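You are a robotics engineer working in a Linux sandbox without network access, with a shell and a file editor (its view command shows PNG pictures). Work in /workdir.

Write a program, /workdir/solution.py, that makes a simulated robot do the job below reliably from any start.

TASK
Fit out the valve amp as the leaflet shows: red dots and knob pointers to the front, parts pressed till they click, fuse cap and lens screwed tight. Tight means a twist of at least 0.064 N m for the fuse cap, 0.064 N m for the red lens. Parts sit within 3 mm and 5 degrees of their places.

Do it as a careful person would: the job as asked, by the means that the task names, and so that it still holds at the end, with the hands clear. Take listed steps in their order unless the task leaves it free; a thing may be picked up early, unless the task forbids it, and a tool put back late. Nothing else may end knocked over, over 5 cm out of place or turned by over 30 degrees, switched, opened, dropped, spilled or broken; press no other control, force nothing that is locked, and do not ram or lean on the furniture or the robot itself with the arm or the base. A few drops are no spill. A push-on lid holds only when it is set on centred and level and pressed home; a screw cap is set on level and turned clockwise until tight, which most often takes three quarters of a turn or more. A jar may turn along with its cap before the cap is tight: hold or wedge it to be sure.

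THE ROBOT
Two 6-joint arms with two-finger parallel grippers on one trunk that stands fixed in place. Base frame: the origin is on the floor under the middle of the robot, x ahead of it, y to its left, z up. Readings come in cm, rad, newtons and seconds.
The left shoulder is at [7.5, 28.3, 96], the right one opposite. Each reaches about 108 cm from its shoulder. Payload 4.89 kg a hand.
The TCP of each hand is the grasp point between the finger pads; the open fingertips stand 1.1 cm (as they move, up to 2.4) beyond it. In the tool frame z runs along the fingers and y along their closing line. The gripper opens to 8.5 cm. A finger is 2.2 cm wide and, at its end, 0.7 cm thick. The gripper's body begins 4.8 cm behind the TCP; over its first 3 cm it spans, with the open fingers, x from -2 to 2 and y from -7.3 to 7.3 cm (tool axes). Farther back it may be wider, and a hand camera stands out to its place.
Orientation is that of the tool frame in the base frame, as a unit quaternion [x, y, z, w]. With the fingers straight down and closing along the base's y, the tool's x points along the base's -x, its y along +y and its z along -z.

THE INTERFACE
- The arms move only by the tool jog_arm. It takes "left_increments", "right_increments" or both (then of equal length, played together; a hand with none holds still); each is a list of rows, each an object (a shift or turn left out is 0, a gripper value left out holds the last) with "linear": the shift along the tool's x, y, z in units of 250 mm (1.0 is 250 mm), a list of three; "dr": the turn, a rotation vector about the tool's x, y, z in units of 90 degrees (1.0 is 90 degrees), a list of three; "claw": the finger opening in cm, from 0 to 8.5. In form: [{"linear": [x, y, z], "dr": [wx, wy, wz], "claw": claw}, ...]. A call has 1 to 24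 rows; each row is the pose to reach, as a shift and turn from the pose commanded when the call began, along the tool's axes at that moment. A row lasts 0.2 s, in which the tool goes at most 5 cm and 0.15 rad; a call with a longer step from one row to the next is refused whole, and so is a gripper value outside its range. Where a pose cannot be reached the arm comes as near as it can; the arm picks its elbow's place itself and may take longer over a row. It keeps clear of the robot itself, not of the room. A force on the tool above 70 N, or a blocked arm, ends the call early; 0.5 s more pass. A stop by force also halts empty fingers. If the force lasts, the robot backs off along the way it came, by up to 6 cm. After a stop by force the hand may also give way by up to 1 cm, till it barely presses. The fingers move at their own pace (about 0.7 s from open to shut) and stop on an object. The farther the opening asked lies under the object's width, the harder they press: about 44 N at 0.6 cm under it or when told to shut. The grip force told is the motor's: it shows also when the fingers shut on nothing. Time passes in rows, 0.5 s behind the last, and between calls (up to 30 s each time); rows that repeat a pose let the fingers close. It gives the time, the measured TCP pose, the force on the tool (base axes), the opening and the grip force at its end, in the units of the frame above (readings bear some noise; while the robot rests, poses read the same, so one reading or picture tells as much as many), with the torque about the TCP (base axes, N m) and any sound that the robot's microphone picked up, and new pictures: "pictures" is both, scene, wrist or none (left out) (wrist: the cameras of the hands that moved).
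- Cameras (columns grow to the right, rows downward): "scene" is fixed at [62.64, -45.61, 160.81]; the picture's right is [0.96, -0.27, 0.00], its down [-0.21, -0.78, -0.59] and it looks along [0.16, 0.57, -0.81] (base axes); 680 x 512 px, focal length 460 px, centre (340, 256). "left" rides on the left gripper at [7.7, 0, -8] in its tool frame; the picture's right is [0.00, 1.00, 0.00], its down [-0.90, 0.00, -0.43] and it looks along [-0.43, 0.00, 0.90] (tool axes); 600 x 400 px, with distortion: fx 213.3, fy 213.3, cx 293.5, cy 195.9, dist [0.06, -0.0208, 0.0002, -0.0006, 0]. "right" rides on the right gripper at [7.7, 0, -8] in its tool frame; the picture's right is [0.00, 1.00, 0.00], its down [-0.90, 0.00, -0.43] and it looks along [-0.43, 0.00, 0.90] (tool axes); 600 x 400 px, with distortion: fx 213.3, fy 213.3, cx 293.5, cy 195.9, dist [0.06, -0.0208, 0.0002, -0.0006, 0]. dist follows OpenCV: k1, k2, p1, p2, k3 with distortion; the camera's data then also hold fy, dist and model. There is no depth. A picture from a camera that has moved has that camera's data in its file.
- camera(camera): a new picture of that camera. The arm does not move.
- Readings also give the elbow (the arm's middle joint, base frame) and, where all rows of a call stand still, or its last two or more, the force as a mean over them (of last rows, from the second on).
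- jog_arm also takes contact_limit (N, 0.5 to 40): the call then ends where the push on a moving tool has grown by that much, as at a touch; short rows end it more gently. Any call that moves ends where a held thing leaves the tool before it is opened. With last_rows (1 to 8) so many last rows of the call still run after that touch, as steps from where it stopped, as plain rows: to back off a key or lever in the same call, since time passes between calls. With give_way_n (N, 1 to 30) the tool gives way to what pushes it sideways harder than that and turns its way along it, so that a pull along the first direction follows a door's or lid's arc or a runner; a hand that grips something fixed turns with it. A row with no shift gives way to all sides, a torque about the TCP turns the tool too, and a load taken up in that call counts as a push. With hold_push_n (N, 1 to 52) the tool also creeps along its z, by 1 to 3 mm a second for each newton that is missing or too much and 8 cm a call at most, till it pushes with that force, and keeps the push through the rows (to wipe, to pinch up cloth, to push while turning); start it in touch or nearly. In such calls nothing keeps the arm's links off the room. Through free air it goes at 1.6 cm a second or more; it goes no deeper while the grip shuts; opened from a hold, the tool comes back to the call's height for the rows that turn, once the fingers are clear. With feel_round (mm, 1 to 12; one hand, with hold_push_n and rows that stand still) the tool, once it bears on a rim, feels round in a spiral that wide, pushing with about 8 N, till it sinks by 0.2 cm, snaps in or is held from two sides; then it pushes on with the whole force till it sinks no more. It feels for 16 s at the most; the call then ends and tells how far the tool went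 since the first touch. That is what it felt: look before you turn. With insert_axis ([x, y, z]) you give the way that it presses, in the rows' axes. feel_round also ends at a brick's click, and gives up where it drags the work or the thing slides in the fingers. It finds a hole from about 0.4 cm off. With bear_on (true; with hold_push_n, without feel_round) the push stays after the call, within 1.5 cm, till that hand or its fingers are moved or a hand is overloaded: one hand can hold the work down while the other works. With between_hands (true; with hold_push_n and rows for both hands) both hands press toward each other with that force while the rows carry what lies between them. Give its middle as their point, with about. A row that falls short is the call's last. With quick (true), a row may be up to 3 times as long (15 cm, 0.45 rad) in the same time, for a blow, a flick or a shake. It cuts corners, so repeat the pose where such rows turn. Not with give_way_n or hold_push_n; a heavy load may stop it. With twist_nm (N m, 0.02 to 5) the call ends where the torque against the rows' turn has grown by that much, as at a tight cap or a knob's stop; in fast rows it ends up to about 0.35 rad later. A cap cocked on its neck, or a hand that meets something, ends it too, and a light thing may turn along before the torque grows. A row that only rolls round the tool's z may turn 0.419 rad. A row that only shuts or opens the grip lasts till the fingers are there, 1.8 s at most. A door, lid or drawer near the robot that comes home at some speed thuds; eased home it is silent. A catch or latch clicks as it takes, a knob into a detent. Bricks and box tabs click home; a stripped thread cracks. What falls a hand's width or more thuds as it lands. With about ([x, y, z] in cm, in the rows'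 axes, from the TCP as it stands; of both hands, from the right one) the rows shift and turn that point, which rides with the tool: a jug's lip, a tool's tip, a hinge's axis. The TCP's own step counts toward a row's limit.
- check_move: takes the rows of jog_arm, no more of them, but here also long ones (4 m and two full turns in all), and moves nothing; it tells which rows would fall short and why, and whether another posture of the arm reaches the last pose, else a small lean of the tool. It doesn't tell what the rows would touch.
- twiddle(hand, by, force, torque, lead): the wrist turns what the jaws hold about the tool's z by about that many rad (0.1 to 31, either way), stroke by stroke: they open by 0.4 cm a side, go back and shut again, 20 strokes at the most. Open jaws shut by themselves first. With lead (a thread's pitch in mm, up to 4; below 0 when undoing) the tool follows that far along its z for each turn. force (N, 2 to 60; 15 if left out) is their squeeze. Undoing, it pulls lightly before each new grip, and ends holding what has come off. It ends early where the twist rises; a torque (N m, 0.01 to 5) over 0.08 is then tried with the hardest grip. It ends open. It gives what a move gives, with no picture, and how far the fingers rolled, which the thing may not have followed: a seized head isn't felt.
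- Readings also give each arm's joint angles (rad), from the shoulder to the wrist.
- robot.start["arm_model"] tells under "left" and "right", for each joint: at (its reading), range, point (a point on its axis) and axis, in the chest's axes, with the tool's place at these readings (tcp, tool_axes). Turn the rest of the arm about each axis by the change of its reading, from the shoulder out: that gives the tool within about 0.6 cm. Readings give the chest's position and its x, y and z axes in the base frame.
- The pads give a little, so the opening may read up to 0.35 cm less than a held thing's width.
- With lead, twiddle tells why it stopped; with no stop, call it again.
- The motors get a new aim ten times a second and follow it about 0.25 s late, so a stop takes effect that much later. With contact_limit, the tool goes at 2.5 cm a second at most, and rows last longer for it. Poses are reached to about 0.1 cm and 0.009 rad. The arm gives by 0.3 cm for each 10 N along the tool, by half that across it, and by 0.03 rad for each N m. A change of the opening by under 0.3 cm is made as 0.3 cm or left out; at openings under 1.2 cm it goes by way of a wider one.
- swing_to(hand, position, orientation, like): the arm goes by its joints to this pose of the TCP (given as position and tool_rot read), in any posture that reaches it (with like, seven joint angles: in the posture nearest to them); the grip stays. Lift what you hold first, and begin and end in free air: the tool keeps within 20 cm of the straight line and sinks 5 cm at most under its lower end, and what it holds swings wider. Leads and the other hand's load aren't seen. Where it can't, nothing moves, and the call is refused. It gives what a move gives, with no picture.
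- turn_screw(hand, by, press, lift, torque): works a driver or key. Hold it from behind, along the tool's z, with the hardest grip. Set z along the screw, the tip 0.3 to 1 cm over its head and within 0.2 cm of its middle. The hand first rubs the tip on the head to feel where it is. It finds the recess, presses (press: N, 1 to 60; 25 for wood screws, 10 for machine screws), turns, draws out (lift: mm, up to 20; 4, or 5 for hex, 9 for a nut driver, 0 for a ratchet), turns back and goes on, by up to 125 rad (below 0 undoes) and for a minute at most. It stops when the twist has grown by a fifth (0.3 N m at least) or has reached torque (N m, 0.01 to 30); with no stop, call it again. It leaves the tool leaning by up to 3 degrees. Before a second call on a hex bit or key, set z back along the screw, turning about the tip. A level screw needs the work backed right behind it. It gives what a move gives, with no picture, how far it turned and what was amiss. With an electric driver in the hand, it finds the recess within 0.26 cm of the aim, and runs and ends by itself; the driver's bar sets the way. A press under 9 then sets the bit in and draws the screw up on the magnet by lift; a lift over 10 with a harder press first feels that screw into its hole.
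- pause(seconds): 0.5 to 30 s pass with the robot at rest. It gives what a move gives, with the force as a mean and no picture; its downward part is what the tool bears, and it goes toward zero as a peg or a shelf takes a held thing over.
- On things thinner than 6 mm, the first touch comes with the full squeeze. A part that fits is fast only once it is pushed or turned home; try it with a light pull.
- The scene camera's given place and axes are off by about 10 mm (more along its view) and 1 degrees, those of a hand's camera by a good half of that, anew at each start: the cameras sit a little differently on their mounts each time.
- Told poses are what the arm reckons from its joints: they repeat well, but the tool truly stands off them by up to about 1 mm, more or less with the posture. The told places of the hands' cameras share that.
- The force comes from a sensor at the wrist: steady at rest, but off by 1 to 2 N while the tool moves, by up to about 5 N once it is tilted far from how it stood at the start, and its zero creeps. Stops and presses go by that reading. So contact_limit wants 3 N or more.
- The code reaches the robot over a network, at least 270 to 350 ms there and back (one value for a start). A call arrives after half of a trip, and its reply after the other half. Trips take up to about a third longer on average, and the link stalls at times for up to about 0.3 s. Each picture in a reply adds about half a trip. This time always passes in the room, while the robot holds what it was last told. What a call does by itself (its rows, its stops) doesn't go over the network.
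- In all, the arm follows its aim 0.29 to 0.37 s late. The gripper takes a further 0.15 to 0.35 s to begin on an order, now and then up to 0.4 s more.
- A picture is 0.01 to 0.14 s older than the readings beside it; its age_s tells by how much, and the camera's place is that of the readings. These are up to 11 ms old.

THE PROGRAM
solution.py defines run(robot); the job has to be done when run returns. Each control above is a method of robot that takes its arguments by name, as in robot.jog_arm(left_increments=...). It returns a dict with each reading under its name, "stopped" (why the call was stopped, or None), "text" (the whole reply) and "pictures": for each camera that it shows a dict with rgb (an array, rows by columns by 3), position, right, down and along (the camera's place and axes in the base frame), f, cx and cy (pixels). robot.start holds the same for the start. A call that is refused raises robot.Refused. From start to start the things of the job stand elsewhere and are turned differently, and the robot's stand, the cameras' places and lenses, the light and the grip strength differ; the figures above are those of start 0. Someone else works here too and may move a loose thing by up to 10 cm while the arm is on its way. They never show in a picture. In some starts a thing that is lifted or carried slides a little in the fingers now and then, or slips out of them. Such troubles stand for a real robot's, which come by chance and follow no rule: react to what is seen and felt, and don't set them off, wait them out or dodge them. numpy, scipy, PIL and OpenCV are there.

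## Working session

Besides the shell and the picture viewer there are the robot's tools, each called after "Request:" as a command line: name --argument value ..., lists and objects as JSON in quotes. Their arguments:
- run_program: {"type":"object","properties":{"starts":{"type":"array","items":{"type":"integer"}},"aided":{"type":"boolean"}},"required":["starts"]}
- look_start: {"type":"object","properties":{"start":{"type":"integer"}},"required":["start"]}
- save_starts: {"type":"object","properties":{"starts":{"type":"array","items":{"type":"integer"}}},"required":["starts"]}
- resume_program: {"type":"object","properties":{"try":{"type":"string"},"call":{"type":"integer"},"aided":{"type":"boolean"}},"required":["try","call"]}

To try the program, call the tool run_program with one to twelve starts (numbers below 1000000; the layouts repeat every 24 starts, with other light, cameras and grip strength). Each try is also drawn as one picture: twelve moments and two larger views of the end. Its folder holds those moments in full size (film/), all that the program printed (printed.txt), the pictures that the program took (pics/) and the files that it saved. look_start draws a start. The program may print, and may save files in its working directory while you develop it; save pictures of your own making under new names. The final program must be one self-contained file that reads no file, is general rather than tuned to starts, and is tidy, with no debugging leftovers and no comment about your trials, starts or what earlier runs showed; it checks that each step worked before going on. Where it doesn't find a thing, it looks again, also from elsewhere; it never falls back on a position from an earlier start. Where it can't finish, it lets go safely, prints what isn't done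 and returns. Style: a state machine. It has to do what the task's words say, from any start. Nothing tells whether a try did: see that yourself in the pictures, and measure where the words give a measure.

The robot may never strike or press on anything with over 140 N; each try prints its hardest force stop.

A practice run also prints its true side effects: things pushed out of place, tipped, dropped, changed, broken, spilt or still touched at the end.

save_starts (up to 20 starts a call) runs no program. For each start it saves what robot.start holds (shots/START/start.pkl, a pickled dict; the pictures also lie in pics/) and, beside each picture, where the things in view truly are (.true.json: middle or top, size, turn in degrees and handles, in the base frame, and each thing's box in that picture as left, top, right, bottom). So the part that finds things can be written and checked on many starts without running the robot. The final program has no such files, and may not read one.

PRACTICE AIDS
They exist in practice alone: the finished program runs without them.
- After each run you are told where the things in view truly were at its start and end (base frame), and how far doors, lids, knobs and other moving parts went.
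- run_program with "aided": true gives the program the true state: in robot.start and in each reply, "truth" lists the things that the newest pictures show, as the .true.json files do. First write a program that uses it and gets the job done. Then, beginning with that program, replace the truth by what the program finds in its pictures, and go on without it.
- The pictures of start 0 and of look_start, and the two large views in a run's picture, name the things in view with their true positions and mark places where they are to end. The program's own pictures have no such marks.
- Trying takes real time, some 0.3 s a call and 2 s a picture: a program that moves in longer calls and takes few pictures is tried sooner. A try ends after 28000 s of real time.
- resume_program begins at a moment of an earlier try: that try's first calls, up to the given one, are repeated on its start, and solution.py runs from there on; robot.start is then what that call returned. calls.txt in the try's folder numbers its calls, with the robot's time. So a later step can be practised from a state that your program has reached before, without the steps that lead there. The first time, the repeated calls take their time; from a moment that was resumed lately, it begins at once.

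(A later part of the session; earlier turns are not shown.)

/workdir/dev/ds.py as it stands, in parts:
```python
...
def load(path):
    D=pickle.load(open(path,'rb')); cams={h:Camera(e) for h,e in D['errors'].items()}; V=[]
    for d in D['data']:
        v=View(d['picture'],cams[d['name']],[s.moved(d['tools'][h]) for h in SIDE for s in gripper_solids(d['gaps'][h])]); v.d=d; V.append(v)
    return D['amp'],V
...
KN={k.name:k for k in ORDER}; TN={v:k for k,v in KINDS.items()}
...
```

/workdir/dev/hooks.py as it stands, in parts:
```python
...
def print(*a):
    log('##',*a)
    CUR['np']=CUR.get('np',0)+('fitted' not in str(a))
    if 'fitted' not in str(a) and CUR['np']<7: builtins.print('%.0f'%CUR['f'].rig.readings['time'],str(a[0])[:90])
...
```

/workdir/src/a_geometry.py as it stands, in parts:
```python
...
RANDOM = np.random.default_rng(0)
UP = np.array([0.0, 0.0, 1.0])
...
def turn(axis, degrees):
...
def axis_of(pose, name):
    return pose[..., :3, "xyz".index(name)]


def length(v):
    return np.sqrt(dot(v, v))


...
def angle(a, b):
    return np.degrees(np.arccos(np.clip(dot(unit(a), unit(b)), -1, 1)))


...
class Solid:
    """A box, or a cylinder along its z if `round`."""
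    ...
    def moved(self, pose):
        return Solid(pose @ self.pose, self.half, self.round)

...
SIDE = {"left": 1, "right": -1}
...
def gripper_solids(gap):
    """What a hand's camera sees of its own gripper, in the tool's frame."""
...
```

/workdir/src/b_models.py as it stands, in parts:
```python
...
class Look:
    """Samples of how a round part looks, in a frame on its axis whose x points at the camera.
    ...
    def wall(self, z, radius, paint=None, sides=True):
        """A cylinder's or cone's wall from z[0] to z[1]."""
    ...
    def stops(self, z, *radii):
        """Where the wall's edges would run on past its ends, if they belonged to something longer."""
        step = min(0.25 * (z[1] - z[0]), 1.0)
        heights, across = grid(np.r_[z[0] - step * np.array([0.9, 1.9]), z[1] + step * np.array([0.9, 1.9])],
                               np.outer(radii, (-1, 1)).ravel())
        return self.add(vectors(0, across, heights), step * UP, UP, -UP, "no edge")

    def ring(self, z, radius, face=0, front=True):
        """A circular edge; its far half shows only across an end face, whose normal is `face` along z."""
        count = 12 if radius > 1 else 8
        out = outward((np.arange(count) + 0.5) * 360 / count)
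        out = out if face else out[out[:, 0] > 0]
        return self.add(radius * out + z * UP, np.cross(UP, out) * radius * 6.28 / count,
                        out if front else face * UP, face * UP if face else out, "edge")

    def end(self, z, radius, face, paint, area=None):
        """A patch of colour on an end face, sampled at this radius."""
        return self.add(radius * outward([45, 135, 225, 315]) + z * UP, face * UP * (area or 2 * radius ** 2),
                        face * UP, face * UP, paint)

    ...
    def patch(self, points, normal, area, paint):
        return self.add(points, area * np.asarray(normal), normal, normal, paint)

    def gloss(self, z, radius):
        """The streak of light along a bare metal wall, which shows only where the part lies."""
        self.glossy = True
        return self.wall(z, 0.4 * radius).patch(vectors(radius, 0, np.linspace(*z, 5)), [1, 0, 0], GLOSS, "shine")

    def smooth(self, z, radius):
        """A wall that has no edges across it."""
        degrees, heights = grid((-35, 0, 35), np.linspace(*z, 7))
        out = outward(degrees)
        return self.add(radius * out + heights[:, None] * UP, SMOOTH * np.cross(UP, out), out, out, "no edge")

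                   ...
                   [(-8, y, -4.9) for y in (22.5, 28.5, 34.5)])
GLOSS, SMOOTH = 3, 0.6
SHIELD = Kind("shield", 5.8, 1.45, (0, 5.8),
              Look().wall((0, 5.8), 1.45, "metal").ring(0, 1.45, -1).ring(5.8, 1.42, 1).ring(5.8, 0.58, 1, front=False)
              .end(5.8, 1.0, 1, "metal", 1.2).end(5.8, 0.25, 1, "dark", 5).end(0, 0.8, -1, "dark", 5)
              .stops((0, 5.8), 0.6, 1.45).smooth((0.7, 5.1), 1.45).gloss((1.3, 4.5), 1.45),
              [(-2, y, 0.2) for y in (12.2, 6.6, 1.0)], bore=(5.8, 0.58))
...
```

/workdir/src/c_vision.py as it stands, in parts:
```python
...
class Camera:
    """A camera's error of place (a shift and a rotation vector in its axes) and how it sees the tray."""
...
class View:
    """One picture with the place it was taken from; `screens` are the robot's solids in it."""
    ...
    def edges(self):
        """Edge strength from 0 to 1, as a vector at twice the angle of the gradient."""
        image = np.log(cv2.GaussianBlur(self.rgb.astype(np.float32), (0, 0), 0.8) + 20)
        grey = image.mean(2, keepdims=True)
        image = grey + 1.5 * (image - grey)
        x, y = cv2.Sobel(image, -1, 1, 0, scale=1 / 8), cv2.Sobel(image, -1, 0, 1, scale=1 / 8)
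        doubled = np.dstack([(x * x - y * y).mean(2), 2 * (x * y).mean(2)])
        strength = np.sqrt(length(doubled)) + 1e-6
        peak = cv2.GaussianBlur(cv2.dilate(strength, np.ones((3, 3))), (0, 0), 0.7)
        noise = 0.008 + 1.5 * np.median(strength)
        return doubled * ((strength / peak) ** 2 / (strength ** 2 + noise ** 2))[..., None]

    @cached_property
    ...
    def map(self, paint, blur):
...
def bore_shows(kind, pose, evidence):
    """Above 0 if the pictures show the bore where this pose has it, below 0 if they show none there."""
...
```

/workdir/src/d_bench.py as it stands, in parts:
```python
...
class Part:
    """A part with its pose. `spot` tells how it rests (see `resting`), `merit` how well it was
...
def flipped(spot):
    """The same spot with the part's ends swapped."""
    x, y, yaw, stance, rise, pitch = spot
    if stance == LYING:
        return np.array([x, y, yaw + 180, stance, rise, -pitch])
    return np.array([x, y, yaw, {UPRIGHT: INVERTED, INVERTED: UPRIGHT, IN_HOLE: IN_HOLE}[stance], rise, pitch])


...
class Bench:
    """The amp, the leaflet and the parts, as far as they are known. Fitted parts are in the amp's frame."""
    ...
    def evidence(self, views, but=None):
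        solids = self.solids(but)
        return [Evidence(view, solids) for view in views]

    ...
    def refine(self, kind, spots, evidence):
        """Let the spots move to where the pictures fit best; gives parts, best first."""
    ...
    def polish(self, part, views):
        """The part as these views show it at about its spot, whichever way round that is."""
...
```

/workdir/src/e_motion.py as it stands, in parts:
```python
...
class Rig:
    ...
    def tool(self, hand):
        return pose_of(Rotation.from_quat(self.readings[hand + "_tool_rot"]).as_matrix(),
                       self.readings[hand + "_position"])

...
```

View /workdir/v/a.png

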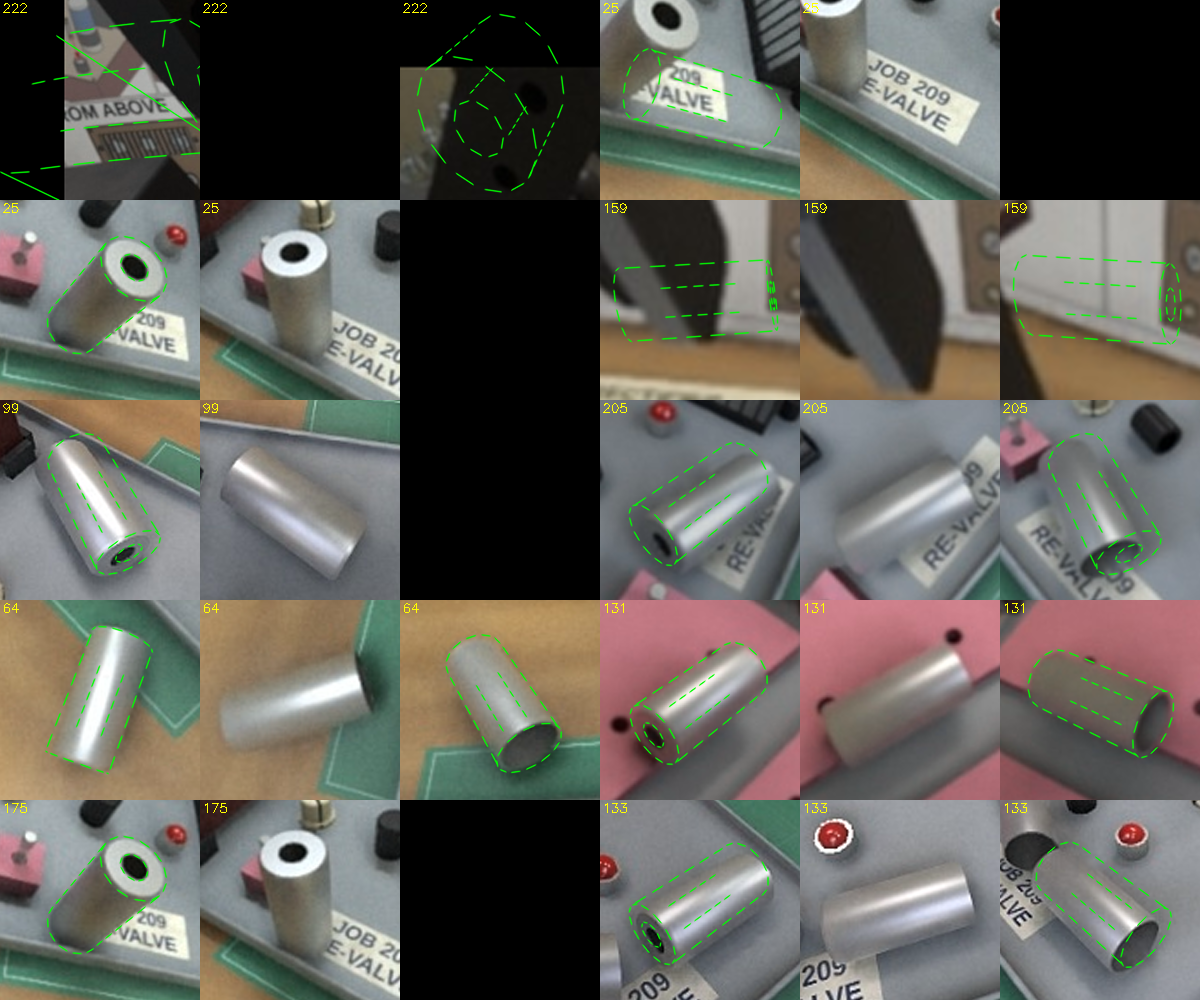

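```bash
cd /workdir && python - <<'E'
def sub(f,a,b):
    s=open(f).read(); assert s.count(a)==1,(f,a,s.count(a)); open(f,'w').write(s.replace(a,b))
sub('src/c_vision.py','''        return doubled * ((strength / peak) ** 2 / (strength ** 2 + noise ** 2))[..., None]
''','''        broad = np.sqrt(np.mean([cv2.GaussianBlur(slope, (0, 0), 2.5) ** 2 for slope in (x, y)], (0, 3)) * 2)
        sharp = np.clip(SHARP * (0.95 - broad / peak), 0, 1)
        return doubled * (sharp * (strength / peak) ** 2 / (strength ** 2 + noise ** 2))[..., None]
''')
sub('src/b_models.py','GLOSS, SMOOTH = 3, 0.6','GLOSS, SMOOTH, SHARP = 3, 0.6, 3')
sub('src/b_models.py','''    def ring(self, z, radius, face=0, front=True):''','''    def ring(self, z, radius, face=0, front=True, weight=1):''')
sub('src/b_models.py','''np.cross(UP, out) * radius * 6.28 / count,''','''np.cross(UP, out) * weight * radius * 6.28 / count,''')
sub('src/b_models.py','''return self.wall(z, 0.4 * radius).patch(''','''return self.patch(''')
E
cat > dev/shields.py <<'E'
exec(open('dev/ds.py').read())
from multiprocessing import Pool
def mk(hole=2,mouth=1,dark=5,stops=(0.6,1.45),metal='metal',ann=1.2):
    L=Look().wall((0,5.8),1.45,metal).ring(0,1.45,-1).ring(5.8,1.42,1).ring(5.8,.58,1,False,hole).end(5.8,1.0,1,'metal',ann).end(5.8,.25,1,'dark',dark).end(0,.8,-1,'dark',dark)
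    if mouth: L.ring(0,1.33,-1,False,mouth)
    SHIELD.look=L.stops((0,5.8),*stops).smooth((.7,5.1),1.45).gloss((1.3,4.5),1.45)
G=pickle.load(open('dev/groups.pkl','rb'))
def setup(g):
    D=g['D']; cams={h:Camera(e,D['greys'][h]) for h,e in D['errors'].items()}; V=[]
    for x in g['views']:
        p=dict(x['picture']); p['rgb']=cv2.imdecode(p['rgb'],1)
        V.append(View(p,cams[x['name']],[s.moved(x['tools'][h]) for h in SIDE for s in gripper_solids(x['gaps'][h])],x['tools'][x['name']]))
    b=Bench(); b.amp=x['amp']; b.leaflet=Solid(*D['leaflet']); b.fitted=[Part(KN[n],P) for n,P in x['fitted']]
    b.loose=[Part(KN[n],P,s) for n,P,s in x['loose']]
    off=lambda p:np.mean([angle(p.middle-v.eye,axis_of(v.tool@turn('y',-20),'z')) for v in V])
    p=min(b.loose,key=off)
    return b,V,(p if off(p)<14 else None)
def job(a):
    i,kind,code=a; exec(code,globals()); kind=KN[kind]
    g=G[i]; b,V,p=setup(g)
    if not p or p.kind is not kind: return None
    T=[t for t in g['T'] if t['name']==TN[kind] and length(p.middle-t['centre'])<1.5]
    p.spot=p.spot+RANDOM.normal(size=6)*[.15,.15,4,0,0,0]; q=b.polish(p,V); ev=b.evidence(V,p)
    out=dict(i=i,m=q.merit,true=bool(T),pose=q.pose,spot=q.spot)
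    if T:
        f=b.refine(kind,np.array([flipped(q.spot)]*6),ev)[0]
        out.update(err=length((q.middle-T[0]['centre'])[:2]),flip=q.merit-f.merit,bore=kind.bore and bore_shows(kind,q.pose,ev)-bore_shows(kind,f.pose,ev),st=q.stance)
    return out
def test(code,kind='shield'):
    with Pool(2) as p: R=[r for r in p.map(job,[(i,kind,code) for i in range(len(G))],1) if r]
    pickle.dump(R,open('/tmp/sh.pkl','wb')); print('>',kind,code); S=lambda X,k,sl:' '.join('%.0f'%(100*r[k])+('(%d)'%r['i'])*(j==0 or k=='err' and j>=0 and r[k]>.3) for j,r in enumerate(sorted(X,key=lambda r:r[k]*sl)[:5]))
    for name,f in (('ly',lambda r:r['st']==1),('st',lambda r:r['st']!=1)):
        X=[r for r in R if r['true'] and f(r)]
        if X: print(' ',name,len(X),'m',S(X,'m',1),'med%.2f'%np.median([r['m'] for r in X]),'| err',S(X,'err',-1),'med%.2f'%np.median([r['err'] for r in X]),'| flip',S(X,'flip',1),'| bore',S(X,'bore',1) if X[0]['bore'] is not None else '')
    X=[r for r in R if not r['true']]; print('  false',len(X),S(X,'m',-1),flush=True)
if __name__=='__main__':
    for c in sys.argv[1:]: test(*c.split('@'))
E
time python dev/shields.py "SHARP=99;mk(1,0)" "SHARP=3;mk(1,0)" "SHARP=3;mk(2,1)" "SHARP=2;mk(3,2)" 2>&1 | tail -20
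```

```text
> shield SHARP=99;mk(1,0)
Traceback (most recent call last):
  File "/workdir/dev/shields.py", line 37, in <module>
    for c in sys.argv[1:]: test(*c.split('@'))
                           ~~~~^^^^^^^^^^^^^^^
  File "/workdir/dev/shields.py", line 34, in test
    if X: print(' ',name,len(X),'m',S(X,'m',1),'med%.2f'%np.median([r['m'] for r in X]),'| err',S(X,'err',-1),'med%.2f'%np.median([r['err'] for r in X]),'| flip',S(X,'flip',1),'| bore',S(X,'bore',1) if X[0]['bore'] is not None else '')
                                                                                                ~^^^^^^^^^^^^
  File "/workdir/dev/shields.py", line 31, in <lambda>
    pickle.dump(R,open('/tmp/sh.pkl','wb')); print('>',kind,code); S=lambda X,k,sl:' '.join('%.0f'%(100*r[k])+('(%d)'%r['i'])*(j==0 or k=='err' and j>=0 and r[k]>.3) for j,r in enumerate(sorted(X,key=lambda r:r[k]*sl)[:5]))
                                                                                   ~~~~~~~~^^^^^^^^^^^^^^^^^^^^^^^^^^^^^^^^^^^^^^^^^^^^^^^^^^^^^^^^^^^^^^^^^^^^^^^^^^^^^^^^^^^^^^^^^^^^^^^^^^^^^^^^^^^^^^^^^^^^^^^^^^^^^^^^^^^^
  File "/workdir/dev/shields.py", line 31, in <genexpr>
    pickle.dump(R,open('/tmp/sh.pkl','wb')); print('>',kind,code); S=lambda X,k,sl:' '.join('%.0f'%(100*r[k])+('(%d)'%r['i'])*(j==0 or k=='err' and j>=0 and r[k]>.3) for j,r in enumerate(sorted(X,key=lambda r:r[k]*sl)[:5]))
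                                                                                                              ~~~~~~~~~~~~~~~^^~~~~~~~~~~~~~~~~~~~~~~~~~~~~~~~~~~~~~~
TypeError: can't multiply sequence by non-int of type 'numpy.bool'
real	0m43.624s
user	1m17.129s
sys	0m1.273s
```

```bash
cd /workdir && ls && wc -l src/*.py && cat dev/shields.py
```

```text
build.sh
dev
log.txt
pics
runs
shots
solution.py
src
start0
tools_list.py
v
   269 src/a_geometry.py
   271 src/b_models.py
   399 src/c_vision.py
   249 src/d_bench.py
   236 src/e_motion.py
   182 src/f_planning.py
   509 src/g_fitter.py
  2115 total
exec(open('dev/ds.py').read())
from multiprocessing import Pool
def mk(hole=2,mouth=1,dark=5,stops=(0.6,1.45),metal='metal',ann=1.2):
    L=Look().wall((0,5.8),1.45,metal).ring(0,1.45,-1).ring(5.8,1.42,1).ring(5.8,.58,1,False,hole).end(5.8,1.0,1,'metal',ann).end(5.8,.25,1,'dark',dark).end(0,.8,-1,'dark',dark)
    if mouth: L.ring(0,1.33,-1,False,mouth)
    SHIELD.look=L.stops((0,5.8),*stops).smooth((.7,5.1),1.45).gloss((1.3,4.5),1.45)
G=pickle.load(open('dev/groups.pkl','rb'))
def setup(g):
    D=g['D']; cams={h:Camera(e,D['greys'][h]) for h,e in D['errors'].items()}; V=[]
    for x in g['views']:
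        p=dict(x['picture']); p['rgb']=cv2.imdecode(p['rgb'],1)
        V.append(View(p,cams[x['name']],[s.moved(x['tools'][h]) for h in SIDE for s in gripper_solids(x['gaps'][h])],x['tools'][x['name']]))
    b=Bench(); b.amp=x['amp']; b.leaflet=Solid(*D['leaflet']); b.fitted=[Part(KN[n],P) for n,P in x['fitted']]
    b.loose=[Part(KN[n],P,s) for n,P,s in x['loose']]
    off=lambda p:np.mean([angle(p.middle-v.eye,axis_of(v.tool@turn('y',-20),'z')) for v in V])
    p=min(b.loose,key=off)
    return b,V,(p if off(p)<14 else None)
def job(a):
    i,kind,code=a; exec(code,globals()); kind=KN[kind]
    g=G[i]; b,V,p=setup(g)
    if not p or p.kind is not kind: return None
    T=[t for t in g['T'] if t['name']==TN[kind] and length(p.middle-t['centre'])<1.5]
    p.spot=p.spot+RANDOM.normal(size=6)*[.15,.15,4,0,0,0]; q=b.polish(p,V); ev=b.evidence(V,p)
    out=dict(i=i,m=q.merit,true=bool(T),pose=q.pose,spot=q.spot)
    if T:
        f=b.refine(kind,np.array([flipped(q.spot)]*6),ev)[0]
        out.update(err=length((q.middle-T[0]['centre'])[:2]),flip=q.merit-f.merit,bore=kind.bore and bore_shows(kind,q.pose,ev)-bore_shows(kind,f.pose,ev),st=q.stance)
    return out
def test(code,kind='shield'):
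    with Pool(2) as p: R=[r for r in p.map(job,[(i,kind,code) for i in range(len(G))],1) if r]
    pickle.dump(R,open('/tmp/sh.pkl','wb')); print('>',kind,code); S=lambda X,k,sl:' '.join('%.0f'%(100*r[k])+('(%d)'%r['i'])*(j==0 or k=='err' and j>=0 and r[k]>.3) for j,r in enumerate(sorted(X,key=lambda r:r[k]*sl)[:5]))
    for name,f in (('ly',lambda r:r['st']==1),('st',lambda r:r['st']!=1)):
        X=[r for r in R if r['true'] and f(r)]
        if X: print(' ',name,len(X),'m',S(X,'m',1),'med%.2f'%np.median([r['m'] for r in X]),'| err',S(X,'err',-1),'med%.2f'%np.median([r['err'] for r in X]),'| flip',S(X,'flip',1),'| bore',S(X,'bore',1) if X[0]['bore'] is not None else '')
    X=[r for r in R if not r['true']]; print('  false',len(X),S(X,'m',-1),flush=True)
if __name__=='__main__':
    for c in sys.argv[1:]: test(*c.split('@'))
```

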